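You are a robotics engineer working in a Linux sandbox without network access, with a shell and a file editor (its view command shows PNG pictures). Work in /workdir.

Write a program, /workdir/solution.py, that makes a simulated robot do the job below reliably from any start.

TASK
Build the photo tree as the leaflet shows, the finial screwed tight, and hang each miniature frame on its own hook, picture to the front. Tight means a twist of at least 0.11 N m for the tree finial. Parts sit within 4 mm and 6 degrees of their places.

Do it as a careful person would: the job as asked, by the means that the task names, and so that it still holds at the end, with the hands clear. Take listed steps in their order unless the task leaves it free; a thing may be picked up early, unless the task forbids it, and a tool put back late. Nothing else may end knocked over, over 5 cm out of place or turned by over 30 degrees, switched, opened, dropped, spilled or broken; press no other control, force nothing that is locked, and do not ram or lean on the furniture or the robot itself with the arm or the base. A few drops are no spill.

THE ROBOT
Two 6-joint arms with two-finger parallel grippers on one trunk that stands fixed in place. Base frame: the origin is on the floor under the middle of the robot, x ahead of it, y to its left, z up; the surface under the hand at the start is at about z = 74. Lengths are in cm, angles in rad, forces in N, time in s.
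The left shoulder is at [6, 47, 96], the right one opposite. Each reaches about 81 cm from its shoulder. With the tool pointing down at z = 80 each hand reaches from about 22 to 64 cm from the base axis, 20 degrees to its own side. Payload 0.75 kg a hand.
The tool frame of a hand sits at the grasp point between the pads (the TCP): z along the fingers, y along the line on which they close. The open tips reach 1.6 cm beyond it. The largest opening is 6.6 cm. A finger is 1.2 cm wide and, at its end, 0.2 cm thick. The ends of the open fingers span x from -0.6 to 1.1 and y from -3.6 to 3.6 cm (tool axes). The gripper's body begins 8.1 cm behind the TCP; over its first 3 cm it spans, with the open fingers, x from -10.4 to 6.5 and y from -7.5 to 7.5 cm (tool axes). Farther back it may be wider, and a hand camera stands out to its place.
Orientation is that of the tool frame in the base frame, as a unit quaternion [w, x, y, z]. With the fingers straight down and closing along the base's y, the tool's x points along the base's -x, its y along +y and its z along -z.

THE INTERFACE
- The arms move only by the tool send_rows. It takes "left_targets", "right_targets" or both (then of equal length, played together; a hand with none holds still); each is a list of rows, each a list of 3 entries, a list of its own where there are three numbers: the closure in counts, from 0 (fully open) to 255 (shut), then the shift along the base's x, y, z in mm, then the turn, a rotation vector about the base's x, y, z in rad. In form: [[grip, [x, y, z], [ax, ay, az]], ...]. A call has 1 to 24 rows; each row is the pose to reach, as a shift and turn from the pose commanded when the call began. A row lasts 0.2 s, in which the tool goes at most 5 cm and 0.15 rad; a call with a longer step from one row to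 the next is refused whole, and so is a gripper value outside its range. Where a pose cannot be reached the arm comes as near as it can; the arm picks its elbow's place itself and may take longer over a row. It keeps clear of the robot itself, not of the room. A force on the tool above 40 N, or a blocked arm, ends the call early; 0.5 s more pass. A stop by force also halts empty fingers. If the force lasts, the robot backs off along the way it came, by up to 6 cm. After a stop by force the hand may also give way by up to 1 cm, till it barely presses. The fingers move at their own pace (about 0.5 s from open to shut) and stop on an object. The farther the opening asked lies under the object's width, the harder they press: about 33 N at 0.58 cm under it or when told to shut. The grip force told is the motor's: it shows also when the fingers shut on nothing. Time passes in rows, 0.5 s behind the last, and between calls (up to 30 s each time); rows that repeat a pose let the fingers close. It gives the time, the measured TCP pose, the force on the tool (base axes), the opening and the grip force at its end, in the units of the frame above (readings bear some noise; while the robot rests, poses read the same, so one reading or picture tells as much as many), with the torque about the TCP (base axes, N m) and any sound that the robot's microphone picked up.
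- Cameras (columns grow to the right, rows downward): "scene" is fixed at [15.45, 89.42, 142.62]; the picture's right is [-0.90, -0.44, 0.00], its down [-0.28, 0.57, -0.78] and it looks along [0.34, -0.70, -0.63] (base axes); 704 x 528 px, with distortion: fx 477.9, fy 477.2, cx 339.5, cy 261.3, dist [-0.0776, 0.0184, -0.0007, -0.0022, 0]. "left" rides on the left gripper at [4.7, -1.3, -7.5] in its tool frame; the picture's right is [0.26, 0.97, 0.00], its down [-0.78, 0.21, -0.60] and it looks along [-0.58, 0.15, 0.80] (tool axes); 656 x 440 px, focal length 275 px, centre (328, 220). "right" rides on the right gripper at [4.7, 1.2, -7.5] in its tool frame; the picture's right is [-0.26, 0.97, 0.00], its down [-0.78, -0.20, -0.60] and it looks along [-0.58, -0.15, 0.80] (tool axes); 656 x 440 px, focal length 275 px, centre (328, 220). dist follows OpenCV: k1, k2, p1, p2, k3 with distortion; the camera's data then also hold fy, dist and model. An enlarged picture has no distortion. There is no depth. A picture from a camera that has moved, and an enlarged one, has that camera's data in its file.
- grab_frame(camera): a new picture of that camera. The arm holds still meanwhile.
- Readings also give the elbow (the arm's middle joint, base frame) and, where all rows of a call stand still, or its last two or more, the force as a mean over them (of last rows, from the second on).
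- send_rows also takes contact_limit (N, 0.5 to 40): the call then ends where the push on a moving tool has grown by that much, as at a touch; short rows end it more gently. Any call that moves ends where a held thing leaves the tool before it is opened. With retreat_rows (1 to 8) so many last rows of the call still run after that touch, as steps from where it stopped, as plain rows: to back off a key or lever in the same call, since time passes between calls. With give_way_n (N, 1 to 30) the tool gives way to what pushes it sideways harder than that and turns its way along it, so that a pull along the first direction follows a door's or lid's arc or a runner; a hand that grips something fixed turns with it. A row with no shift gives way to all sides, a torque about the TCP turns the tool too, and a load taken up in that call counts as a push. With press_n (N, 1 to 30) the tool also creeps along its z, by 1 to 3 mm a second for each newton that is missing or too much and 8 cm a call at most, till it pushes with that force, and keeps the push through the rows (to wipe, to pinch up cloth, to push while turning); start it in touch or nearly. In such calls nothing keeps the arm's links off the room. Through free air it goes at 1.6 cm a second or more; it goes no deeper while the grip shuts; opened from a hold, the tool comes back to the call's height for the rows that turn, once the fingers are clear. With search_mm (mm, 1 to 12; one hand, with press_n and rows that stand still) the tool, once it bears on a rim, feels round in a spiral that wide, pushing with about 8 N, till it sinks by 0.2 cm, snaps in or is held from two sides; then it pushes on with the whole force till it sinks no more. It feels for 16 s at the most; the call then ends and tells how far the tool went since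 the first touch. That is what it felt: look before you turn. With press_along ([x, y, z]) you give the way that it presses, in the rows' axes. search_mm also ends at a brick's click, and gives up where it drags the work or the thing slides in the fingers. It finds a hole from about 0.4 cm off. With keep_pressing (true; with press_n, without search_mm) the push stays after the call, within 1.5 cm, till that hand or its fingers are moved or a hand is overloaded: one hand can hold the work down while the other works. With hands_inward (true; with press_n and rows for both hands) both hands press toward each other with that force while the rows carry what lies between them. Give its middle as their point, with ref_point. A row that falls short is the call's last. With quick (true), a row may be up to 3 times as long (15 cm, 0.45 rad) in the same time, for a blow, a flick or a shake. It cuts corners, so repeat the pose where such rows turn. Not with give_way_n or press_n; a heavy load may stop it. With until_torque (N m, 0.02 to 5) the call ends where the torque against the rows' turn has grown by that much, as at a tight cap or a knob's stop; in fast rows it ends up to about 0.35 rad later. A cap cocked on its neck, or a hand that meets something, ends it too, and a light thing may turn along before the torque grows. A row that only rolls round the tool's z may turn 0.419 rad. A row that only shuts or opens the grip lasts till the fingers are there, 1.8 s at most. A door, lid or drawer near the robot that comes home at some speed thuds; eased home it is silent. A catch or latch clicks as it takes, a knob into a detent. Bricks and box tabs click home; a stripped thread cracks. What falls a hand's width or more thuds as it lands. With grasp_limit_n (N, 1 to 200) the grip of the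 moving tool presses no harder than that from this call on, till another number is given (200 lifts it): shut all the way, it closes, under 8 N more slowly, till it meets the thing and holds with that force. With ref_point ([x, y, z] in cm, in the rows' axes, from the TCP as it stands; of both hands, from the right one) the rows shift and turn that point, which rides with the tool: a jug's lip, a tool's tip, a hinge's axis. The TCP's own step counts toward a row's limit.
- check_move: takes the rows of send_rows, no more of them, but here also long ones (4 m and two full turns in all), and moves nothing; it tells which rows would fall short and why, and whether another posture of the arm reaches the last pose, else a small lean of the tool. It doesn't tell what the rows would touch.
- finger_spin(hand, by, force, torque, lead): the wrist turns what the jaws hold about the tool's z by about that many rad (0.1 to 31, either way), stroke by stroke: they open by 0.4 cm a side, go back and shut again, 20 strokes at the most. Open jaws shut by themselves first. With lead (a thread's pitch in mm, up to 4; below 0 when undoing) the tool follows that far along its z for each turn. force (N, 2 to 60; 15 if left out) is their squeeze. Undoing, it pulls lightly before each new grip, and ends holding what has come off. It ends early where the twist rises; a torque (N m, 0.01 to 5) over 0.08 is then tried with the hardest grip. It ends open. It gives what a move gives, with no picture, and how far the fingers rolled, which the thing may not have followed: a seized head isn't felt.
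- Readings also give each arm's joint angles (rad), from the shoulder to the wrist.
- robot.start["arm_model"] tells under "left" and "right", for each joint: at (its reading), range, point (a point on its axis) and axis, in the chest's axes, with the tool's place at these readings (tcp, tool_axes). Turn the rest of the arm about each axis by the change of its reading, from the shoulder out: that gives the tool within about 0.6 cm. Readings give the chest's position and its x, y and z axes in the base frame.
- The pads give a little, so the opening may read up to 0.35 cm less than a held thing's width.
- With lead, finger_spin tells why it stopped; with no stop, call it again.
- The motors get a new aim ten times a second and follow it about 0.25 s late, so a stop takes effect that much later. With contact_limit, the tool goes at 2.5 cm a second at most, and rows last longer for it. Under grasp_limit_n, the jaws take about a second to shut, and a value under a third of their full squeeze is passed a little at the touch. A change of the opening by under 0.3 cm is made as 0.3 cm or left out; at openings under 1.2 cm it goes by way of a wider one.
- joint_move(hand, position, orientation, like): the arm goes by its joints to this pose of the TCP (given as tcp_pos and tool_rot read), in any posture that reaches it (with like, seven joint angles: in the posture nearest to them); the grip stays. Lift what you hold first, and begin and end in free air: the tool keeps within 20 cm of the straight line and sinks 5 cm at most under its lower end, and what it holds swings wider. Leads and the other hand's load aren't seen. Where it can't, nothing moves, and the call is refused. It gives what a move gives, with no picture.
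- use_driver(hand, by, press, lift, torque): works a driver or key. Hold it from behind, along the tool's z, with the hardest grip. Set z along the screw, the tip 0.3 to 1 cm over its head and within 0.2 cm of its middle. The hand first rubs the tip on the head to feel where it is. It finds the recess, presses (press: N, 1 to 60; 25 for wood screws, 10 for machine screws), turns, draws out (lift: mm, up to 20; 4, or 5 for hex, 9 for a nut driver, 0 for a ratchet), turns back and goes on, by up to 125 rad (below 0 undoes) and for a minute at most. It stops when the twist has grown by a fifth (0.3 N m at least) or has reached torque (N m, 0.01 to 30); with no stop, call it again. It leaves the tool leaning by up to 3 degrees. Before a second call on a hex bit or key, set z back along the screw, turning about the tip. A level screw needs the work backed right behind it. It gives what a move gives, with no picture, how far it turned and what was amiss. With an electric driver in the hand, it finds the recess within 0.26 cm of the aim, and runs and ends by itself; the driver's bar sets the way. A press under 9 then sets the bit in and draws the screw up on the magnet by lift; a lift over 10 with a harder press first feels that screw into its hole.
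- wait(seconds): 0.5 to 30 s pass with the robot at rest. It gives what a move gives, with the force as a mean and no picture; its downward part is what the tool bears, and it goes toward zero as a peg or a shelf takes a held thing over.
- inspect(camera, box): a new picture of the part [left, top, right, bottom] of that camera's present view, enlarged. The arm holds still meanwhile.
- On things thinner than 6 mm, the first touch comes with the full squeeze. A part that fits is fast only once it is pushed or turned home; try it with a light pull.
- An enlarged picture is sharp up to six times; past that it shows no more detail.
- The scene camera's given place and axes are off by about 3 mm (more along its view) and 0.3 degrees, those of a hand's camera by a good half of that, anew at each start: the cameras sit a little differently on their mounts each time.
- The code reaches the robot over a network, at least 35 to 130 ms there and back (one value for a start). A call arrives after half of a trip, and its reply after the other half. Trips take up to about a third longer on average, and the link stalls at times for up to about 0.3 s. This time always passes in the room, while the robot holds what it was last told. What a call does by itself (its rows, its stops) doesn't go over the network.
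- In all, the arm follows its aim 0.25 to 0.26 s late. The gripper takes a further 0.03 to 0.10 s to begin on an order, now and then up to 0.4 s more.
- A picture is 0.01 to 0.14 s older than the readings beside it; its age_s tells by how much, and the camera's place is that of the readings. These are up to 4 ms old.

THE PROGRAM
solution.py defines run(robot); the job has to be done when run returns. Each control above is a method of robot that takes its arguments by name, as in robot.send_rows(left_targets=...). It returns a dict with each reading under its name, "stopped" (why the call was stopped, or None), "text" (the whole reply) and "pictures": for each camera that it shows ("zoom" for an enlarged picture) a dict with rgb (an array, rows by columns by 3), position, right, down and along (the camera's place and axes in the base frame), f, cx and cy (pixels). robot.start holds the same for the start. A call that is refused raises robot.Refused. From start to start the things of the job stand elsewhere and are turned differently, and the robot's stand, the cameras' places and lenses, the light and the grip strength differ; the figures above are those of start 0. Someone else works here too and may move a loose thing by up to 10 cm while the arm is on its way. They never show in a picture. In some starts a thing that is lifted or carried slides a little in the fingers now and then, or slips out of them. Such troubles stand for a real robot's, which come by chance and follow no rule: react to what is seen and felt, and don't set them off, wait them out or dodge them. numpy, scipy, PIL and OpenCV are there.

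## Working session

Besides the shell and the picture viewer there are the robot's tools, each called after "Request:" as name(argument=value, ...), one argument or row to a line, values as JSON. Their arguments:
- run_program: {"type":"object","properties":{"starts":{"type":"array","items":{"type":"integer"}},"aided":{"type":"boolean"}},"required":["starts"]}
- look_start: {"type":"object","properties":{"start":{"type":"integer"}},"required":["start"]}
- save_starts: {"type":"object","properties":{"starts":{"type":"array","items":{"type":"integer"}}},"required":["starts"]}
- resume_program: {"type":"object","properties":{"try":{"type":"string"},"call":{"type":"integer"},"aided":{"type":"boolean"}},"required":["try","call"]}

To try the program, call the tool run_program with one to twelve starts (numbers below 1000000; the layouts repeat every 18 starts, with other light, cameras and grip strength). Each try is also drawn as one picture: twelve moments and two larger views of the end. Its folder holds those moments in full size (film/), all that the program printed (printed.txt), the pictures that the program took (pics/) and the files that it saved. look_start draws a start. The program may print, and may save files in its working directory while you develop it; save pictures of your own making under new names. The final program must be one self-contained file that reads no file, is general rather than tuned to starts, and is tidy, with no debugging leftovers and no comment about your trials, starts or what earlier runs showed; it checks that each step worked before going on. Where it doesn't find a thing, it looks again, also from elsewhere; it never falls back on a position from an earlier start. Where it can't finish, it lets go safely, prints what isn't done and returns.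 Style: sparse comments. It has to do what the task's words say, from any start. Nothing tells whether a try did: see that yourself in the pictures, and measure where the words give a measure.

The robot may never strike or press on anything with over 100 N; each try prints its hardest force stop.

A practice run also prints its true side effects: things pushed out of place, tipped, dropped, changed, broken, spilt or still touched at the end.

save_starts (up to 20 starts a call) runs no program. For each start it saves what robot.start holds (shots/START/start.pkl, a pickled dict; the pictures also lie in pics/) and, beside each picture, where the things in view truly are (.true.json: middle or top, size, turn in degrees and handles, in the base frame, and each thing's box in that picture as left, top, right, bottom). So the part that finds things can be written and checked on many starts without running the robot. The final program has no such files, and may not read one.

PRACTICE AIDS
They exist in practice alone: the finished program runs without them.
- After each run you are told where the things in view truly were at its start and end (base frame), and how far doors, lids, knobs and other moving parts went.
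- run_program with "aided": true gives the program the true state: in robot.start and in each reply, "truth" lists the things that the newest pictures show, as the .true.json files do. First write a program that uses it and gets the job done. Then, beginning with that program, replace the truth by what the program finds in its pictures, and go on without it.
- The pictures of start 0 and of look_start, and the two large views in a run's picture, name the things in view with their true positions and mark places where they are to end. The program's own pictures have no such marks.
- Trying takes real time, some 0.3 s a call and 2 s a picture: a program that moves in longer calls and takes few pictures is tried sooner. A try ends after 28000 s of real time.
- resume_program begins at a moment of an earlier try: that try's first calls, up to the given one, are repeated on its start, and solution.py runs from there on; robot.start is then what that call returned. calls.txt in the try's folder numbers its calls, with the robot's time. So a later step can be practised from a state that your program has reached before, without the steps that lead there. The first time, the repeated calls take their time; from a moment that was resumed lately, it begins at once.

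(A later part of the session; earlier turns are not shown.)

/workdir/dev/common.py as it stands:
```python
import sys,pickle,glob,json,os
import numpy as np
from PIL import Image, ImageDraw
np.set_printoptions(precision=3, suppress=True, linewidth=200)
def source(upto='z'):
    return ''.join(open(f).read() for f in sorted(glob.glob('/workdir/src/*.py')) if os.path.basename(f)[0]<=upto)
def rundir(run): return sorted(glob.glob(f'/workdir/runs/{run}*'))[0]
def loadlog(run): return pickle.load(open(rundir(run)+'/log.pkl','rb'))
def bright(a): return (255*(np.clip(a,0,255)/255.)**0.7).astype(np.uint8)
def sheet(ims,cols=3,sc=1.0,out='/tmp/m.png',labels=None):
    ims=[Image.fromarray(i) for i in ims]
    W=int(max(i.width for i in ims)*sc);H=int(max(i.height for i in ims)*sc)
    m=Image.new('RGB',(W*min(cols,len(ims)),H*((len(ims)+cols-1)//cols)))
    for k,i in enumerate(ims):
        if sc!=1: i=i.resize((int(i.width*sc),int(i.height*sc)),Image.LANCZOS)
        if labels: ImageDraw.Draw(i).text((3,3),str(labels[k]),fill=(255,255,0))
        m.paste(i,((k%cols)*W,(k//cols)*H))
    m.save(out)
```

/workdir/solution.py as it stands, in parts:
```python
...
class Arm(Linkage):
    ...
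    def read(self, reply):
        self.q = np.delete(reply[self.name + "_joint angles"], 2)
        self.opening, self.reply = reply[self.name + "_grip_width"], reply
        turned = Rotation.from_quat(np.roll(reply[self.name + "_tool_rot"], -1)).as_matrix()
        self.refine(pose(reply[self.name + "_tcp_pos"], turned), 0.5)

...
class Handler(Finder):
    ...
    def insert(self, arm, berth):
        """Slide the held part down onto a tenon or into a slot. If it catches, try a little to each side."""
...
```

Request:
run_program(
  starts=[98,114,97,99,105,107,108,111,120,146,150,157],
)

```text
start 98: the program ran to its end; ended at 1511 s after 1038 calls; force stops 0; side effects: none; picture: runs/055_start98/film.png
truly, at the start (base frame, cm): plain trunk piece middle [53.7, 27.2, 79.1], turned -84.0 degrees; long branch middle [41.2, 44.6, 77.5], turned 6.0 degrees; plain trunk piece middle [46.7, 26.5, 79.1], turned -84.0 degrees; middle branch middle [45.9, 39.1, 77.5], turned 6.0 degrees; threaded trunk piece middle [39.8, 25.7, 78.8], turned -84.0 degrees; short branch middle [62.5, 24.2, 75.7], turned 39.0 degrees; title plate middle [33.9, -22.7, 76.0], turned -101.0 degrees; red miniature frame middle [42.3, -24.3, 78.6], turned -101.0 degrees; blue miniature frame middle [52.1, -17.6, 78.6], turned -101.0 degrees; green miniature frame middle [40.8, -32.4, 78.6], turned -101.0 degrees; yellow miniature frame middle [50.6, -25.8, 78.6], turned -101.0 degrees; white miniature frame middle [49.1, -34.0, 78.6], turned -101.0 degrees; purple miniature frame middle [43.8, -16.1, 78.6], turned -101.0 degrees; tree finial middle [33.7, 33.9, 76.1], turned -176.0 degrees; tree foot middle [45.0, 7.0, 75.8], turned -90.0 degrees; branch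 board middle [42.2, 35.5, 75.4], turned -84.0 degrees
truly, at the end (base frame, cm): plain trunk piece middle [37.6, 8.5, 80.5], turned -71.0 degrees; long branch middle [36.8, 8.2, 84.0], turned -72.0 degrees; plain trunk piece middle [37.7, 8.5, 88.0], turned -71.0 degrees; middle branch middle [36.8, 8.3, 91.5], turned -74.0 degrees; threaded trunk piece middle [37.6, 8.5, 95.2], turned -69.0 degrees; short branch middle [36.8, 8.2, 99.0], turned -72.0 degrees; title plate middle [33.6, 7.2, 76.6], turned -71.0 degrees; red miniature frame middle [32.3, 21.5, 81.5], turned -73.0 degrees; blue miniature frame middle [40.8, -5.2, 81.5], turned -72.0 degrees; green miniature frame middle [33.7, 17.3, 89.0], turned -74.0 degrees; yellow miniature frame middle [39.1, -0.9, 89.0], turned -74.0 degrees; white miniature frame middle [34.8, 12.8, 96.5], turned -72.0 degrees; purple miniature frame middle [38.1, 3.4, 96.5], turned -72.0 degrees; tree finial middle [37.6, 8.5, 100.0], turned 55.0 degrees; miniature board middle [41.1, -24.3, 74.8], turned -100.0 degrees; branch board middle [42.2, 35.5, 75.4], turned -84.0 degrees

start 114: the program ran to its end; ended at 1755 s after 1233 calls; force stops 0; side effects: none; picture: runs/055_start114/film.png
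truly, at the start (base frame, cm): plain trunk piece middle [62.6, 17.3, 79.1], turned -94.0 degrees; long branch middle [53.5, 36.6, 77.5], turned -4.0 degrees; plain trunk piece middle [55.6, 17.8, 79.1], turned -94.0 degrees; middle branch middle [57.0, 30.3, 77.5], turned -4.0 degrees; threaded trunk piece middle [48.6, 18.3, 78.8], turned -94.0 degrees; short branch middle [68.7, 11.5, 75.7], turned 97.0 degrees; title plate middle [42.7, -35.6, 76.0], turned -87.0 degrees; red miniature frame middle [51.2, -35.2, 78.6], turned -87.0 degrees; blue miniature frame middle [59.3, -26.6, 78.6], turned -87.0 degrees; green miniature frame middle [51.5, -43.5, 78.6], turned -87.0 degrees; yellow miniature frame middle [59.6, -34.9, 78.6], turned -87.0 degrees; white miniature frame middle [60.0, -43.1, 78.6], turned -87.0 degrees; purple miniature frame middle [50.8, -27.0, 78.6], turned -87.0 degrees; tree finial middle [39.8, 19.7, 76.1], turned 14.0 degrees; tree foot middle [55.0, -3.0, 75.8], turned -90.0 degrees; branch board middle [52.8, 27.5, 75.4], turned -94.0 degrees
truly, at the end (base frame, cm): plain trunk piece middle [37.3, 7.8, 88.0], turned -66.0 degrees; long branch middle [36.4, 7.5, 84.0], turned -68.0 degrees; plain trunk piece middle [37.3, 7.8, 80.5], turned -68.0 degrees; middle branch middle [36.4, 7.5, 91.5], turned -68.0 degrees; threaded trunk piece middle [37.2, 7.8, 95.2], turned -68.0 degrees; short branch middle [36.4, 7.5, 99.0], turned -71.0 degrees; title plate middle [33.3, 6.4, 76.6], turned -69.0 degrees; red miniature frame middle [31.0, 20.3, 81.5], turned -68.0 degrees; blue miniature frame middle [41.2, -5.7, 81.5], turned -68.0 degrees; green miniature frame middle [32.6, 16.2, 89.0], turned -68.0 degrees; yellow miniature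 frame middle [39.5, -1.5, 89.0], turned -69.0 degrees; white miniature frame middle [34.3, 12.1, 96.5], turned -70.0 degrees; purple miniature frame middle [37.4, 2.6, 96.5], turned -71.0 degrees; tree finial middle [37.2, 7.8, 100.0], turned -169.0 degrees; miniature board middle [50.1, -35.3, 74.8], turned -87.0 degrees; tree foot middle [37.3, 7.8, 75.8], turned -69.0 degrees
Recovering after 0 steps: stopped in row 24 (right hand): the held thing left the tool; the commanded pose is now the measured one

start 97: the program ran to its end; ended at 1410 s after 969 calls; force stops 0; side effects: none; picture: runs/055_start97/film.png
truly, at the start (base frame, cm): plain trunk piece middle [56.6, 27.5, 79.1], turned -84.0 degrees; long branch middle [45.2, 52.3, 75.0], turned 178.0 degrees; plain trunk piece middle [49.6, 26.8, 79.1], turned -84.0 degrees; middle branch middle [48.9, 39.4, 77.5], turned 6.0 degrees; threaded trunk piece middle [42.7, 26.1, 78.8], turned -84.0 degrees; short branch middle [61.0, 33.3, 76.3], turned 174.0 degrees; title plate middle [37.6, -29.4, 76.0], turned -93.0 degrees; red miniature frame middle [46.1, -29.9, 78.6], turned -93.0 degrees; blue miniature frame middle [55.0, -22.0, 78.6], turned -93.0 degrees; green miniature frame middle [45.6, -38.2, 78.6], turned -93.0 degrees; yellow miniature frame middle [54.5, -30.3, 78.6], turned -93.0 degrees; white miniature frame middle [54.1, -38.6, 78.6], turned -93.0 degrees; purple miniature frame middle [46.5, -21.6, 78.6], turned -93.0 degrees; tree finial middle [36.7, 24.4, 76.1], turned 51.0 degrees; tree foot middle [50.0, 2.0, 75.8], turned -90.0 degrees; branch board middle [45.2, 35.9, 75.4], turned -84.0 degrees
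truly, at the end (base frame, cm): plain trunk piece middle [37.6, 8.4, 80.5], turned -70.0 degrees; long branch middle [36.7, 8.2, 84.0], turned -72.0 degrees; plain trunk piece middle [37.6, 8.5, 88.0], turned -69.0 degrees; middle branch middle [36.8, 8.2, 91.5], turned -69.0 degrees; threaded trunk piece middle [37.6, 8.5, 95.2], turned -70.0 degrees; short branch middle [36.7, 8.2, 99.0], turned -72.0 degrees; title plate middle [33.5, 7.1, 76.6], turned -70.0 degrees; red miniature frame middle [32.2, 21.4, 81.5], turned -72.0 degrees; blue miniature frame middle [40.6, -5.3, 81.5], turned -72.0 degrees; green miniature frame middle [32.9, 16.8, 89.0], turned -70.0 degrees; yellow miniature frame middle [39.5, -0.9, 89.0], turned -69.0 degrees; white miniature frame middle [34.8, 12.8, 96.5], turned -72.0 degrees; purple miniature frame middle [37.7, 3.3, 96.5], turned -73.0 degrees; tree finial middle [37.5, 8.5, 100.0], turned 0.0 degrees; branch board middle [45.2, 35.9, 75.4], turned -84.0 degrees; miniature board middle [45.2, -29.8, 74.8], turned -93.0 degrees

start 99: the program ran to its end; ended at 1593 s after 1149 calls; force stops 0; side effects: none; picture: runs/055_start99/film.png
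truly, at the start (base frame, cm): plain trunk piece middle [54.8, 20.2, 79.1], turned -101.0 degrees; long branch middle [48.1, 40.5, 77.5], turned -11.0 degrees; plain trunk piece middle [47.9, 21.6, 79.1], turned -101.0 degrees; middle branch middle [50.9, 33.8, 77.5], turned -11.0 degrees; threaded trunk piece middle [41.1, 22.9, 78.8], turned -101.0 degrees; short branch middle [54.1, 27.1, 77.5], turned -11.0 degrees; title plate middle [36.6, -30.9, 76.0], turned -101.0 degrees; red miniature frame middle [45.0, -32.6, 78.6], turned -101.0 degrees; blue miniature frame middle [54.9, -26.1, 78.6], turned -101.0 degrees; green miniature frame middle [43.4, -40.7, 78.6], turned -101.0 degrees; yellow miniature frame middle [53.3, -34.2, 78.6], turned -101.0 degrees; white miniature frame middle [51.7, -42.4, 78.6], turned -101.0 degrees; purple miniature frame middle [46.6, -24.4, 78.6], turned -101.0 degrees; tree finial middle [34.5, 24.9, 76.1], turned 93.0 degrees; miniature board middle [44.0, -32.4, 74.8], turned -101.0 degrees; tree foot middle [50.0, -3.0, 75.8], turned -90.0 degrees
truly, at the end (base frame, cm): plain trunk piece middle [38.3, 8.6, 88.0], turned -68.0 degrees; long branch middle [37.5, 8.3, 84.0], turned -69.0 degrees; plain trunk piece middle [38.3, 8.6, 80.5], turned -70.0 degrees; middle branch middle [37.5, 8.3, 91.5], turned -70.0 degrees; threaded trunk piece middle [38.3, 8.6, 95.2], turned -68.0 degrees; short branch middle [37.4, 8.3, 99.0], turned -70.0 degrees; title plate middle [34.3, 7.2, 76.6], turned -70.0 degrees; red miniature frame middle [32.0, 21.2, 81.5], turned -69.0 degrees; blue miniature frame middle [42.2, -4.9, 81.5], turned -69.0 degrees; green miniature frame middle [33.8, 17.1, 89.0], turned -69.0 degrees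; yellow miniature frame middle [40.2, -0.8, 89.0], turned -70.0 degrees; white miniature frame middle [35.5, 12.9, 96.5], turned -69.0 degrees; purple miniature frame middle [38.8, 3.5, 96.5], turned -70.0 degrees; tree finial middle [38.3, 8.6, 100.0], turned -23.0 degrees; miniature board middle [44.0, -32.6, 74.8], turned -101.0 degrees; branch board middle [46.3, 31.6, 75.4], turned -101.0 degrees
Recovering after 8 steps: stopped in row 4 (left hand): the held thing left the tool; the commanded pose is now the measured one

start 105: the program ran to its end; ended at 1914 s after 1379 calls; force stops 0; side effects: none; picture: runs/055_start105/film.png
truly, at the start (base frame, cm): plain trunk piece middle [59.0, 14.1, 79.1], turned -94.0 degrees; long branch middle [44.8, 39.2, 75.7], turned 176.0 degrees; plain trunk piece middle [52.0, 14.6, 79.1], turned -94.0 degrees; middle branch middle [53.3, 27.1, 77.5], turned -4.0 degrees; threaded trunk piece middle [45.0, 15.0, 78.8], turned -94.0 degrees; short branch middle [67.9, 17.6, 75.7], turned -17.0 degrees; title plate middle [43.5, -39.3, 76.0], turned -102.0 degrees; red miniature frame middle [51.8, -41.2, 78.6], turned -102.0 degrees; blue miniature frame middle [61.9, -34.9, 78.6], turned -102.0 degrees; green miniature frame middle [50.0, -49.3, 78.6], turned -102.0 degrees; yellow miniature frame middle [60.1, -43.0, 78.6], turned -102.0 degrees; white miniature frame middle [58.3, -51.1, 78.6], turned -102.0 degrees; purple miniature frame middle [53.6, -33.1, 78.6], turned -102.0 degrees; tree finial middle [42.8, 20.1, 76.1], turned -117.0 degrees; miniature board middle [50.8, -41.0, 74.8], turned -102.0 degrees; tree leaflet middle [77.4, -26.3, 87.3], turned -90.0 degrees
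truly, at the end (base frame, cm): plain trunk piece middle [36.8, 4.7, 80.5], turned -68.0 degrees; long branch middle [36.0, 4.4, 84.0], turned -72.0 degrees; plain trunk piece middle [36.8, 4.7, 88.0], turned -68.0 degrees; middle branch middle [36.0, 4.4, 91.5], turned -70.0 degrees; threaded trunk piece middle [36.8, 4.7, 95.2], turned 22.0 degrees; short branch middle [36.0, 4.4, 99.0], turned -71.0 degrees; title plate middle [32.8, 3.3, 76.6], turned -72.0 degrees; red miniature frame middle [31.3, 17.6, 81.5], turned -73.0 degrees; blue miniature frame middle [39.8, -9.1, 81.5], turned -72.0 degrees; green miniature frame middle [32.3, 13.1, 89.0], turned -70.0 degrees; yellow miniature frame middle [38.9, -4.7, 89.0], turned -70.0 degrees; white miniature frame middle [33.9, 9.0, 96.5], turned -71.0 degrees; purple miniature frame middle [37.3, -0.5, 96.5], turned -71.0 degrees; tree finial middle [36.8, 4.7, 100.0], turned 103.0 degrees; miniature board middle [51.2, -41.0, 74.8], turned -102.0 degrees
Recovering after 4 steps: stopped in row 6 (left hand): the held thing left the tool; the commanded pose is now the measured one
Recovering after 6 steps: the short has to be found again
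Recovering after 5 steps: the threaded trunk does not go in
Recovering after 7 steps: the right arm fell short

start 107: the program ran to its end; ended at 1215 s after 889 calls; force stops 0; side effects: none; picture: runs/055_start107/film.png
truly, at the start (base frame, cm): plain trunk piece middle [51.1, 26.1, 79.1], turned -95.0 degrees; long branch middle [31.0, 48.8, 76.3], turned -91.0 degrees; plain trunk piece middle [44.2, 26.7, 79.1], turned -95.0 degrees; middle branch middle [47.4, 48.5, 76.3], turned 116.0 degrees; threaded trunk piece middle [37.2, 27.4, 78.8], turned -95.0 degrees; short branch middle [49.9, 28.7, 76.2], turned 167.0 degrees; title plate middle [31.5, -27.0, 76.0], turned -90.0 degrees; red miniature frame middle [40.0, -27.0, 78.6], turned -90.0 degrees; blue miniature frame middle [48.5, -18.7, 78.6], turned -90.0 degrees; green miniature frame middle [39.9, -35.3, 78.6], turned -90.0 degrees; yellow miniature frame middle [48.5, -27.0, 78.6], turned -90.0 degrees; white miniature frame middle [48.4, -35.3, 78.6], turned -90.0 degrees; purple miniature frame middle [40.0, -18.7, 78.6], turned -90.0 degrees; tree finial middle [30.4, 26.6, 76.1], turned -48.0 degrees; tree foot middle [45.0, 7.0, 75.8], turned -90.0 degrees; miniature board middle [39.0, -27.0, 74.8], turned -90.0 degrees
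truly, at the end (base frame, cm): plain trunk piece middle [36.1, 7.2, 80.5], turned -70.0 degrees; long branch middle [35.3, 6.9, 84.0], turned -70.0 degrees; plain trunk piece middle [36.1, 7.2, 88.0], turned -70.0 degrees; middle branch middle [35.2, 6.9, 91.5], turned -73.0 degrees; threaded trunk piece middle [36.0, 7.2, 95.2], turned -69.0 degrees; short branch middle [35.2, 6.9, 99.0], turned -73.0 degrees; title plate middle [32.1, 5.9, 76.6], turned -71.0 degrees; red miniature frame middle [30.3, 20.0, 81.5], turned -71.0 degrees; blue miniature frame middle [39.6, -6.4, 81.5], turned -70.0 degrees; green miniature frame middle [32.0, 15.9, 89.0], turned -72.0 degrees; yellow miniature frame middle [37.6, -2.3, 89.0], turned -74.0 degrees; white miniature frame middle [33.5, 11.6, 96.5], turned -72.0 degrees; purple miniature frame middle [36.3, 2.0, 96.5], turned -73.0 degrees; tree finial middle [36.0, 7.2, 100.0], turned -161.0 degrees; branch board middle [41.5, 36.5, 75.4], turned -95.0 degrees; miniature board middle [39.2, -26.9, 74.8], turned -90.0 degrees

start 108: the program ran to its end; ended at 1458 s after 1052 calls; force stops 0; side effects: none; picture: runs/055_start108/film.png
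truly, at the start (base frame, cm): plain trunk piece middle [61.2, 31.0, 79.1], turned -88.0 degrees; long branch middle [37.6, 46.3, 76.3], turned 91.0 degrees; plain trunk piece middle [54.2, 30.8, 79.1], turned -88.0 degrees; middle branch middle [54.4, 43.5, 77.5], turned 2.0 degrees; threaded trunk piece middle [47.2, 30.6, 78.8], turned -88.0 degrees; short branch middle [71.1, 34.3, 75.7], turned 53.0 degrees; title plate middle [44.1, -26.5, 76.0], turned -95.0 degrees; red miniature frame middle [52.6, -27.2, 78.6], turned -95.0 degrees; blue miniature frame middle [61.8, -19.7, 78.6], turned -95.0 degrees; green miniature frame middle [51.9, -35.5, 78.6], turned -95.0 degrees; yellow miniature frame middle [61.1, -28.0, 78.6], turned -95.0 degrees; white miniature frame middle [60.4, -36.2, 78.6], turned -95.0 degrees; purple miniature frame middle [53.3, -19.0, 78.6], turned -95.0 degrees; tree finial middle [41.6, 21.9, 75.6], turned 24.0 degrees; tree foot middle [55.0, 7.0, 75.8], turned -90.0 degrees
truly, at the end (base frame, cm): plain trunk piece middle [38.2, 8.8, 80.5], turned -71.0 degrees; long branch middle [37.4, 8.5, 84.0], turned -71.0 degrees; plain trunk piece middle [38.2, 8.8, 88.0], turned -71.0 degrees; middle branch middle [37.4, 8.6, 91.5], turned -74.0 degrees; threaded trunk piece middle [38.2, 8.8, 95.2], turned -71.0 degrees; short branch middle [37.3, 8.6, 99.0], turned -73.0 degrees; title plate middle [34.3, 7.4, 76.6], turned -70.0 degrees; red miniature frame middle [32.7, 21.7, 81.5], turned -72.0 degrees; blue miniature frame middle [41.3, -5.0, 81.5], turned -72.0 degrees; green miniature frame middle [34.4, 17.6, 89.0], turned -74.0 degrees; yellow miniature frame middle [39.6, -0.6, 89.0], turned -75.0 degrees; white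 miniature frame middle [35.5, 13.3, 96.5], turned -73.0 degrees; purple miniature frame middle [38.6, 3.7, 96.5], turned -73.0 degrees; tree finial middle [38.2, 8.8, 100.0], turned 95.0 degrees; branch board middle [50.4, 40.2, 75.4], turned -89.0 degrees; tree foot middle [38.2, 8.8, 75.8], turned -71.0 degrees
Recovering after 8 steps: stopped in row 7 (left hand): the held thing left the tool; the commanded pose is now the measured one

start 111: the program ran to its end; ended at 1377 s after 991 calls; force stops 0; side effects: none; picture: runs/055_start111/film.png
truly, at the start (base frame, cm): plain trunk piece middle [53.3, 36.0, 79.1], turned -104.0 degrees; long branch middle [47.6, 56.6, 77.5], turned -14.0 degrees; plain trunk piece middle [46.5, 37.7, 79.1], turned -104.0 degrees; middle branch middle [50.0, 49.9, 77.5], turned -14.0 degrees; threaded trunk piece middle [39.7, 39.4, 78.8], turned -104.0 degrees; short branch middle [62.0, 38.9, 75.7], turned -20.0 degrees; title plate middle [37.0, -16.7, 76.0], turned -96.0 degrees; red miniature frame middle [45.5, -17.5, 78.6], turned -96.0 degrees; blue miniature frame middle [54.8, -10.2, 78.6], turned -96.0 degrees; green miniature frame middle [44.6, -25.8, 78.6], turned -96.0 degrees; yellow miniature frame middle [54.0, -18.4, 78.6], turned -96.0 degrees; white miniature frame middle [53.1, -26.7, 78.6], turned -96.0 degrees; purple miniature frame middle [46.4, -9.3, 78.6], turned -96.0 degrees; tree finial middle [35.4, 45.0, 76.1], turned -119.0 degrees; miniature board middle [44.5, -17.4, 74.8], turned -96.0 degrees; tree foot middle [50.0, 12.0, 75.8], turned -90.0 degrees
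truly, at the end (base frame, cm): plain trunk piece middle [38.4, 12.9, 88.0], turned -65.0 degrees; long branch middle [37.6, 12.6, 84.0], turned -66.0 degrees; plain trunk piece middle [38.4, 12.9, 80.5], turned -65.0 degrees; middle branch middle [37.6, 12.5, 91.5], turned -67.0 degrees; threaded trunk piece middle [38.4, 12.9, 95.2], turned -65.0 degrees; short branch middle [37.5, 12.6, 99.0], turned -68.0 degrees; title plate middle [34.6, 11.1, 76.6], turned -65.0 degrees; red miniature frame middle [31.7, 25.3, 81.5], turned -67.0 degrees; blue miniature frame middle [42.8, -0.4, 81.5], turned -66.0 degrees; green miniature frame middle [33.6, 21.2, 89.0], turned -67.0 degrees; yellow miniature frame middle [40.9, 3.7, 89.0], turned -71.0 degrees; white miniature frame middle [35.4, 17.1, 96.5], turned -68.0 degrees; purple miniature frame middle [39.0, 7.8, 96.5], turned -69.0 degrees; tree finial middle [38.3, 12.9, 100.0], turned -142.0 degrees; branch board middle [45.4, 47.9, 75.4], turned -104.0 degrees; tree foot middle [38.4, 13.0, 75.8], turned -65.0 degrees
Recovering after 8 steps: the finial has to be found again

start 120: the program ran to its end; ended at 1435 s after 1002 calls; force stops 0; side effects: none; picture: runs/055_start120/film.png
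truly, at the start (base frame, cm): plain trunk piece middle [64.5, 28.4, 79.1], turned -89.0 degrees; long branch middle [40.0, 25.9, 76.3], turned -83.0 degrees; plain trunk piece middle [57.5, 28.3, 79.1], turned -89.0 degrees; middle branch middle [57.7, 40.9, 77.5], turned 1.0 degrees; threaded trunk piece middle [50.5, 28.1, 78.8], turned -89.0 degrees; short branch middle [71.4, 28.5, 75.7], turned -64.0 degrees; title plate middle [48.9, -27.1, 76.0], turned -92.0 degrees; red miniature frame middle [57.4, -27.4, 78.6], turned -92.0 degrees; blue miniature frame middle [66.3, -19.5, 78.6], turned -92.0 degrees; green miniature frame middle [57.1, -35.7, 78.6], turned -92.0 degrees; yellow miniature frame middle [65.9, -27.8, 78.6], turned -92.0 degrees; white miniature frame middle [65.6, -36.1, 78.6], turned -92.0 degrees; purple miniature frame middle [57.8, -19.1, 78.6], turned -92.0 degrees; tree finial middle [46.5, 33.6, 76.1], turned -36.0 degrees; miniature board middle [56.4, -27.4, 74.8], turned -92.0 degrees; tree foot middle [60.0, 7.0, 75.8], turned -90.0 degrees
truly, at the end (base frame, cm): plain trunk piece middle [41.1, 10.5, 88.0], turned -65.0 degrees; long branch middle [40.3, 10.1, 84.0], turned -65.0 degrees; plain trunk piece middle [41.2, 10.5, 80.5], turned -65.0 degrees; middle branch middle [40.3, 10.1, 91.5], turned -65.0 degrees; threaded trunk piece middle [41.1, 10.5, 95.2], turned -63.0 degrees; short branch middle [40.3, 10.1, 99.0], turned -66.0 degrees; title plate middle [37.3, 8.8, 76.6], turned -65.0 degrees; red miniature frame middle [34.0, 22.6, 81.5], turned -65.0 degrees; blue miniature frame middle [45.9, -2.7, 81.5], turned -65.0 degrees; green miniature frame middle [35.8, 18.5, 89.0], turned -65.0 degrees; yellow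 miniature frame middle [44.1, 1.4, 89.0], turned -65.0 degrees; white miniature frame middle [37.9, 14.6, 96.5], turned -66.0 degrees; purple miniature frame middle [42.0, 5.4, 96.5], turned -66.0 degrees; tree finial middle [41.1, 10.5, 100.0], turned -139.0 degrees; tree foot middle [41.2, 10.5, 75.8], turned -65.0 degrees; branch board middle [53.6, 37.7, 75.4], turned -89.0 degrees
Recovering after 0 steps: stopped in row 22 (left hand): the held thing left the tool; the commanded pose is now the measured one

start 146: the program ran to its end; ended at 1679 s after 1262 calls; force stops 0; side effects: none; picture: runs/055_start146/film.png
truly, at the start (base frame, cm): plain trunk piece middle [54.3, 17.1, 79.1], turned -95.0 degrees; long branch middle [48.8, 40.2, 76.2], turned -11.0 degrees; plain trunk piece middle [47.4, 17.7, 79.1], turned -95.0 degrees; middle branch middle [48.9, 30.2, 77.5], turned -5.0 degrees; threaded trunk piece middle [40.4, 18.3, 78.8], turned -95.0 degrees; short branch middle [55.1, 6.3, 75.7], turned -174.0 degrees; title plate middle [39.1, -37.4, 76.0], turned -101.0 degrees; red miniature frame middle [47.5, -39.0, 78.6], turned -101.0 degrees; blue miniature frame middle [57.4, -32.4, 78.6], turned -101.0 degrees; green miniature frame middle [45.9, -47.1, 78.6], turned -101.0 degrees; yellow miniature frame middle [55.8, -40.6, 78.6], turned -101.0 degrees; white miniature frame middle [54.3, -48.7, 78.6], turned -101.0 degrees; purple miniature frame middle [49.0, -30.8, 78.6], turned -101.0 degrees; tree finial middle [36.4, 22.9, 76.1], turned -116.0 degrees; miniature board middle [46.5, -38.8, 74.8], turned -101.0 degrees; tree leaflet middle [72.8, -37.3, 87.3], turned -92.0 degrees
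truly, at the end (base frame, cm): plain trunk piece middle [38.6, 8.2, 88.0], turned -71.0 degrees; long branch middle [37.8, 7.9, 84.0], turned -71.0 degrees; plain trunk piece middle [38.6, 8.2, 80.5], turned -71.0 degrees; middle branch middle [37.8, 7.9, 91.5], turned -71.0 degrees; threaded trunk piece middle [38.6, 8.2, 95.2], turned -68.0 degrees; short branch middle [37.7, 7.9, 99.0], turned -71.0 degrees; title plate middle [34.6, 6.9, 76.6], turned -71.0 degrees; red miniature frame middle [32.2, 20.8, 81.5], turned -69.0 degrees; blue miniature frame middle [42.0, -5.5, 81.5], turned -72.0 degrees; green miniature frame middle [34.3, 16.7, 89.0], turned -71.0 degrees; yellow miniature frame middle [40.2, -1.3, 89.0], turned -73.0 degrees; white miniature frame middle [35.6, 12.4, 96.5], turned -72.0 degrees; purple miniature frame middle [39.0, 3.0, 96.5], turned -71.0 degrees; tree finial middle [38.6, 8.2, 100.0], turned -169.0 degrees; branch board middle [44.7, 27.5, 75.4], turned -95.0 degrees; tree foot middle [38.6, 8.2, 75.8], turned -71.0 degrees

start 150: the program ran to its end; ended at 1473 s after 1091 calls; force stops 0; side effects: none; picture: runs/055_start150/film.png
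truly, at the start (base frame, cm): plain trunk piece middle [62.6, 17.3, 79.1], turned -94.0 degrees; long branch middle [53.5, 36.6, 77.5], turned -4.0 degrees; plain trunk piece middle [55.6, 17.8, 79.1], turned -94.0 degrees; middle branch middle [57.0, 30.3, 77.5], turned -4.0 degrees; threaded trunk piece middle [48.6, 18.3, 78.8], turned -94.0 degrees; short branch middle [68.7, 11.5, 75.7], turned 97.0 degrees; title plate middle [42.7, -35.6, 76.0], turned -87.0 degrees; red miniature frame middle [51.2, -35.2, 78.6], turned -87.0 degrees; blue miniature frame middle [59.3, -26.6, 78.6], turned -87.0 degrees; green miniature frame middle [51.5, -43.5, 78.6], turned -87.0 degrees; yellow miniature frame middle [59.6, -34.9, 78.6], turned -87.0 degrees; white miniature frame middle [60.0, -43.1, 78.6], turned -87.0 degrees; purple miniature frame middle [50.8, -27.0, 78.6], turned -87.0 degrees; tree finial middle [39.8, 19.7, 76.1], turned 14.0 degrees; miniature board middle [50.2, -35.3, 74.8], turned -87.0 degrees; tree leaflet middle [77.3, -23.5, 87.3], turned -87.0 degrees
truly, at the end (base frame, cm): plain trunk piece middle [37.1, 7.8, 80.5], turned -69.0 degrees; long branch middle [36.3, 7.5, 84.0], turned -69.0 degrees; plain trunk piece middle [37.1, 7.8, 88.0], turned -70.0 degrees; middle branch middle [36.3, 7.5, 91.5], turned -71.0 degrees; threaded trunk piece middle [37.1, 7.8, 95.2], turned -67.0 degrees; short branch middle [36.2, 7.5, 99.0], turned -70.0 degrees; title plate middle [33.1, 6.3, 76.6], turned -69.0 degrees; red miniature frame middle [30.8, 20.4, 81.5], turned -69.0 degrees; blue miniature frame middle [41.0, -5.7, 81.5], turned -69.0 degrees; green miniature frame middle [32.7, 16.3, 89.0], turned -71.0 degrees; yellow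 miniature frame middle [39.2, -1.6, 89.0], turned -70.0 degrees; white miniature frame middle [34.2, 12.1, 96.5], turned -70.0 degrees; purple miniature frame middle [37.6, 2.7, 96.5], turned -70.0 degrees; tree finial middle [37.1, 7.8, 100.0], turned -46.0 degrees; miniature board middle [50.1, -35.4, 74.8], turned -87.0 degrees; tree foot middle [37.1, 7.8, 75.8], turned -69.0 degrees
Recovering after 0 steps: stopped in row 21 (right hand): the held thing left the tool; the commanded pose is now the measured one

start 157: the program ran to its end; ended at 2122 s after 1571 calls; force stops 0; side effects: none; picture: runs/055_start157/film.png
truly, at the start (base frame, cm): plain trunk piece middle [60.1, 19.2, 79.1], turned -95.0 degrees; long branch middle [50.0, 45.6, 75.0], turned -174.0 degrees; plain trunk piece middle [53.1, 19.8, 79.1], turned -95.0 degrees; middle branch middle [54.7, 32.4, 77.5], turned -5.0 degrees; threaded trunk piece middle [46.1, 20.4, 78.8], turned -95.0 degrees; short branch middle [68.3, 20.8, 75.0], turned 80.0 degrees; title plate middle [42.1, -40.6, 76.0], turned -93.0 degrees; red miniature frame middle [50.6, -41.0, 78.6], turned -93.0 degrees; blue miniature frame middle [59.5, -33.1, 78.6], turned -93.0 degrees; green miniature frame middle [50.2, -49.3, 78.6], turned -93.0 degrees; yellow miniature frame middle [59.1, -41.4, 78.6], turned -93.0 degrees; white miniature frame middle [58.7, -49.7, 78.6], turned -93.0 degrees; purple miniature frame middle [51.0, -32.7, 78.6], turned -93.0 degrees; tree finial middle [41.4, 21.2, 76.1], turned -152.0 degrees; miniature board middle [49.6, -41.0, 74.8], turned -93.0 degrees; tree leaflet middle [77.3, -34.3, 87.3], turned -90.0 degrees
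truly, at the end (base frame, cm): plain trunk piece middle [38.3, 8.6, 80.5], turned -68.0 degrees; long branch middle [37.5, 8.2, 84.0], turned -68.0 degrees; plain trunk piece middle [38.3, 8.6, 88.0], turned -68.0 degrees; middle branch middle [37.5, 8.3, 91.5], turned -70.0 degrees; threaded trunk piece middle [38.3, 8.6, 95.2], turned -68.0 degrees; short branch middle [37.4, 8.3, 99.0], turned -71.0 degrees; title plate middle [34.3, 7.2, 76.6], turned -71.0 degrees; red miniature frame middle [31.9, 21.1, 81.5], turned -68.0 degrees; blue miniature frame middle [42.2, -4.9, 81.5], turned -68.0 degrees; green miniature frame middle [33.9, 17.1, 89.0], turned -70.0 degrees; yellow miniature frame middle [40.4, -0.8, 89.0], turned -71.0 degrees; white miniature frame middle [35.5, 12.9, 96.5], turned -70.0 degrees; purple miniature frame middle [38.8, 3.5, 96.5], turned -70.0 degrees; tree finial middle [38.3, 8.6, 100.0], turned 63.0 degrees; miniature board middle [49.8, -41.2, 74.8], turned -93.0 degrees; branch board middle [50.4, 29.6, 75.4], turned -95.0 degrees
Recovering after 5 steps: the threaded trunk does not go in
Recovering after 5 steps: the threaded trunk does not go in
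Recovering after 5 steps: the threaded trunk does not go in
Recovering after 5 steps: the threaded trunk does not go in
Recovering after 5 steps: the threaded trunk does not go in
Recovering after 5 steps: the threaded trunk does not go in
```

```bash
cd /workdir; cmp solution.py runs/055_start157/solution.py && echo same; cp solution.py /tmp/solution_055.py; cat > /tmp/judge2.py <<'E'
import numpy as np
R={
97:([(37.6,8.4,-70),(36.7,8.2,-72),(37.6,8.5,-69),(36.8,8.2,-69),(37.6,8.5,-70),(36.7,8.2,-72),(33.5,7.1,-70),(32.2,21.4,-72),(40.6,-5.3,-72),(32.9,16.8,-70),(39.5,-0.9,-69),(34.8,12.8,-72),(37.7,3.3,-73)],(37.5,8.5),None),
99:([(38.3,8.6,-70),(37.5,8.3,-69),(38.3,8.6,-68),(37.5,8.3,-70),(38.3,8.6,-68),(37.4,8.3,-70),(34.3,7.2,-70),(32.0,21.2,-69),(42.2,-4.9,-69),(33.8,17.1,-69),(40.2,-0.8,-70),(35.5,12.9,-69),(38.8,3.5,-70)],(38.3,8.6),None),
105:([(36.8,4.7,-68),(36.0,4.4,-72),(36.8,4.7,-68),(36.0,4.4,-70),(36.8,4.7,22-90),(36.0,4.4,-71),(32.8,3.3,-72),(31.3,17.6,-73),(39.8,-9.1,-72),(32.3,13.1,-70),(38.9,-4.7,-70),(33.9,9.0,-71),(37.3,-0.5,-71)],(36.8,4.7),None),
107:([(36.1,7.2,-70),(35.3,6.9,-70),(36.1,7.2,-70),(35.2,6.9,-73),(36.0,7.2,-69),(35.2,6.9,-73),(32.1,5.9,-71),(30.3,20.0,-71),(39.6,-6.4,-70),(32.0,15.9,-72),(37.6,-2.3,-74),(33.5,11.6,-72),(36.3,2.0,-73)],(36.0,7.2),None),
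108:([(38.2,8.8,-71),(37.4,8.5,-71),(38.2,8.8,-71),(37.4,8.6,-74),(38.2,8.8,-71),(37.3,8.6,-73),(34.3,7.4,-70),(32.7,21.7,-72),(41.3,-5.0,-72),(34.4,17.6,-74),(39.6,-0.6,-75),(35.5,13.3,-73),(38.6,3.7,-73)],(38.2,8.8),-71),
111:([(38.4,12.9,-65),(37.6,12.6,-66),(38.4,12.9,-65),(37.6,12.5,-67),(38.4,12.9,-65),(37.5,12.6,-68),(34.6,11.1,-65),(31.7,25.3,-67),(42.8,-0.4,-66),(33.6,21.2,-67),(40.9,3.7,-71),(35.4,17.1,-68),(39.0,7.8,-69)],(38.3,12.9),-65),
120:([(41.2,10.5,-65),(40.3,10.1,-65),(41.1,10.5,-65),(40.3,10.1,-65),(41.1,10.5,-63),(40.3,10.1,-66),(37.3,8.8,-65),(34.0,22.6,-65),(45.9,-2.7,-65),(35.8,18.5,-65),(44.1,1.4,-65),(37.9,14.6,-66),(42.0,5.4,-66)],(41.1,10.5),-65),
146:([(38.6,8.2,-71),(37.8,7.9,-71),(38.6,8.2,-71),(37.8,7.9,-71),(38.6,8.2,-68),(37.7,7.9,-71),(34.6,6.9,-71),(32.2,20.8,-69),(42.0,-5.5,-72),(34.3,16.7,-71),(40.2,-1.3,-73),(35.6,12.4,-72),(39.0,3.0,-71)],(38.6,8.2),-71),
150:([(37.1,7.8,-69),(36.3,7.5,-69),(37.1,7.8,-70),(36.3,7.5,-71),(37.1,7.8,-67),(36.2,7.5,-70),(33.1,6.3,-69),(30.8,20.4,-69),(41.0,-5.7,-69),(32.7,16.3,-71),(39.2,-1.6,-70),(34.2,12.1,-70),(37.6,2.7,-70)],(37.1,7.8),-69),
157:([(38.3,8.6,-68),(37.5,8.2,-68),(38.3,8.6,-68),(37.5,8.3,-70),(38.3,8.6,-68),(37.4,8.3,-71),(34.3,7.2,-71),(31.9,21.1,-68),(42.2,-4.9,-68),(33.9,17.1,-70),(40.4,-0.8,-71),(35.5,12.9,-70),(38.8,3.5,-70)],(38.3,8.6),None),
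98:([(37.6,8.5,-71),(36.8,8.2,-72),(37.7,8.5,-71),(36.8,8.3,-74),(37.6,8.5,-69),(36.8,8.2,-72),(33.6,7.2,-71),(32.3,21.5,-73),(40.8,-5.2,-72),(33.7,17.3,-74),(39.1,-0.9,-74),(34.8,12.8,-72),(38.1,3.4,-72)],(37.6,8.5),None),
114:([(37.3,7.8,-68),(36.4,7.5,-68),(37.3,7.8,-66),(36.4,7.5,-68),(37.2,7.8,-68),(36.4,7.5,-71),(33.3,6.4,-69),(31.0,20.3,-68),(41.2,-5.7,-68),(32.6,16.2,-68),(39.5,-1.5,-69),(34.3,12.1,-70),(37.4,2.6,-71)],(37.2,7.8),-69)}
exec('def rot'+open('/tmp/judge.py').read().split('def rot')[1])
E
python3 /tmp/judge2.py
python3 - <<'E'
import sys; sys.path.insert(0,'/workdir/dev')
from common import *
n=lambda f:int(os.path.basename(f).split('_')[0])
S=[98,114,97,99,105,107,108,111,120,146,150,157]
ims=[bright(np.array(Image.open(sorted(glob.glob(f'/workdir/runs/055_start{s}/pics/*zoom.png'),key=n)[-1]).convert('RGB'))) for s in S]
sheet(ims,4,0.68,'/tmp/m.png',S)
E
```

```text
same
97 stem/plate mm 2.1 yaw to foot 3 | frames to own hook mm [2. 1. 2. 3. 0. 2.]
99 stem/plate mm 0.6 yaw to foot 2 | frames to own hook mm [1. 1. 1. 2. 2. 1.]
105 stem/plate mm 1.0 yaw to foot 4 | frames to own hook mm [0. 1. 1. 0. 1. 1.]
107 stem/plate mm 1.0 yaw to foot 3 | frames to own hook mm [2. 1. 0. 0. 2. 0.]
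108 stem/plate mm 1.1 yaw to foot 4 | frames to own hook mm [3. 3. 0. 1. 1. 2.]
111 stem/plate mm 1.2 yaw to foot 6 | frames to own hook mm [2. 1. 1. 1. 2. 0.]
120 stem/plate mm 1.2 yaw to foot 2 | frames to own hook mm [0. 1. 1. 2. 1. 1.]
146 stem/plate mm 0.7 yaw to foot 3 | frames to own hook mm [7. 0. 1. 3. 1. 1.]
150 stem/plate mm 0.8 yaw to foot 2 | frames to own hook mm [1. 1. 1. 2. 1. 1.]
157 stem/plate mm 1.2 yaw to foot 3 | frames to own hook mm [1. 2. 0. 0. 1. 2.]
98 stem/plate mm 1.0 yaw to foot 3 | frames to own hook mm [2. 1. 1. 1. 1. 2.]
114 stem/plate mm 1.3 yaw to foot 3 | frames to own hook mm [2. 1. 1. 1. 1. 2.]
```

View /tmp/m.png

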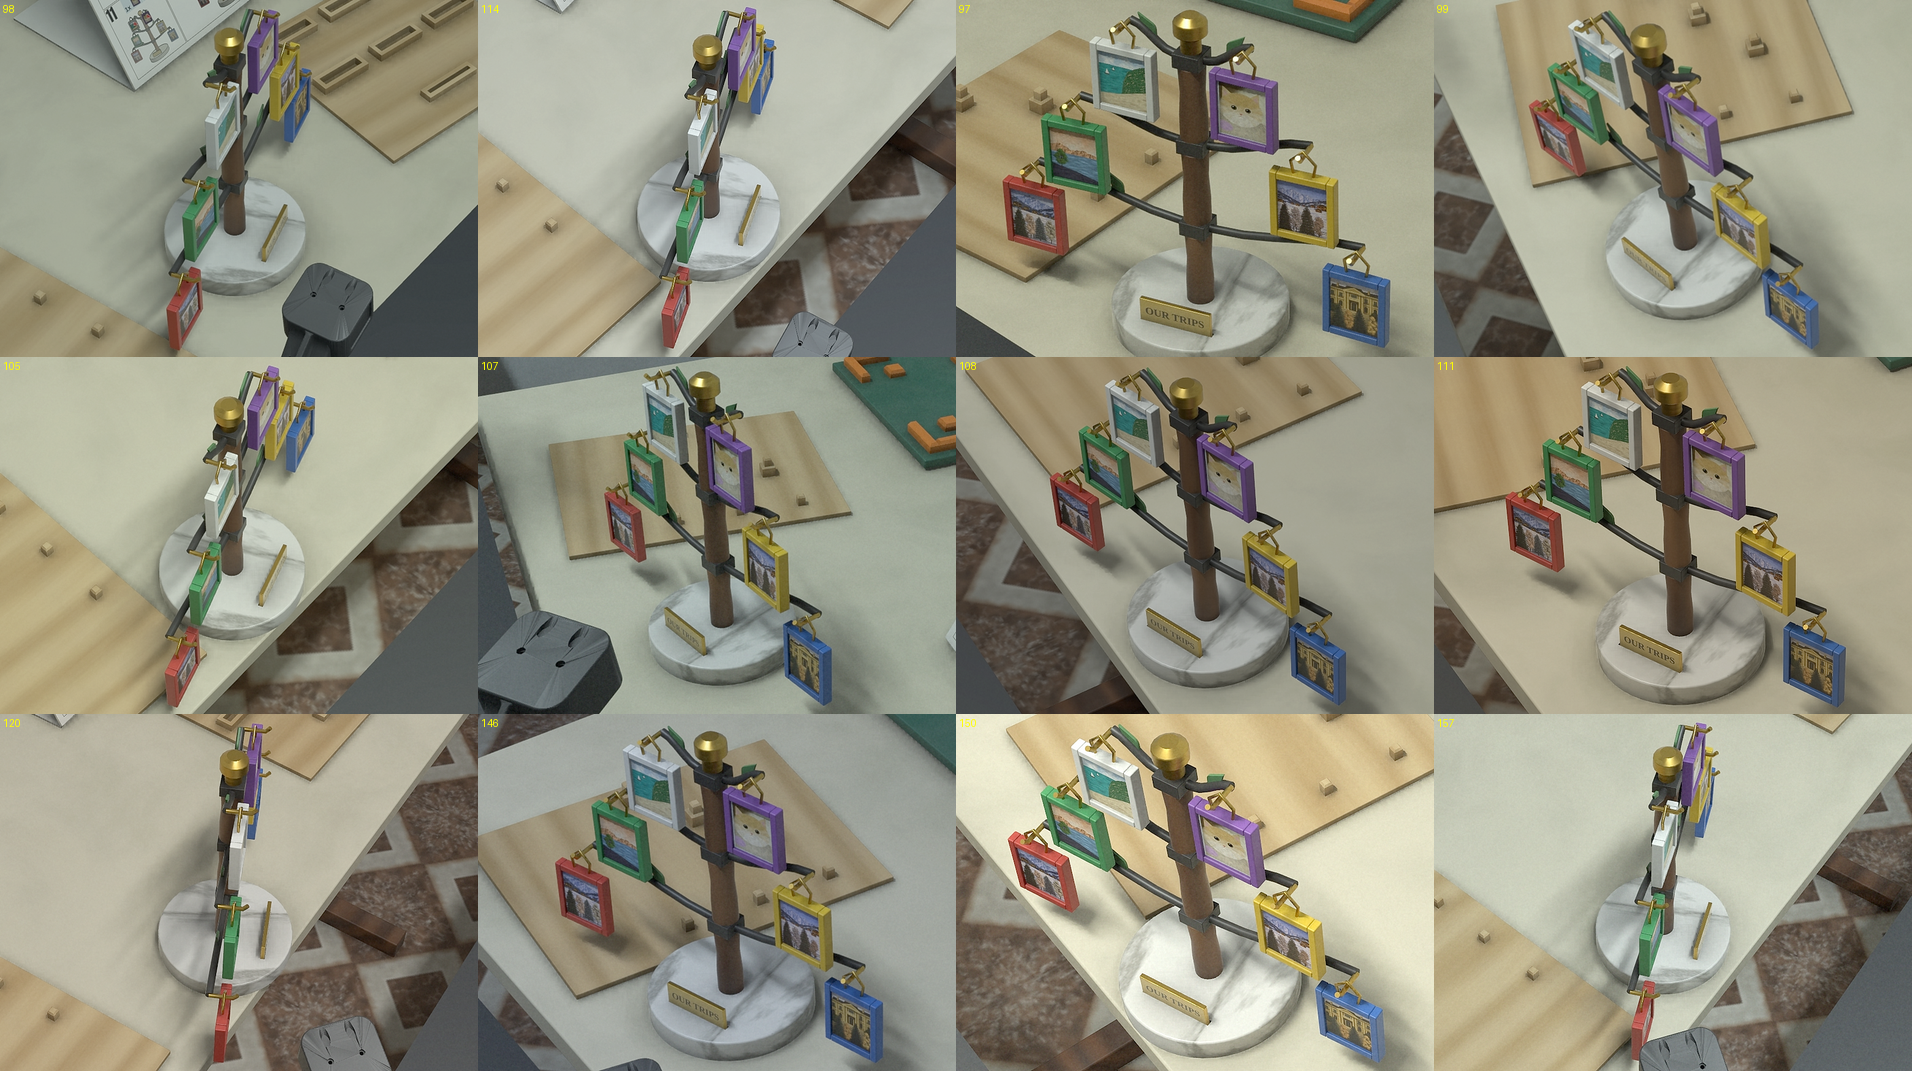

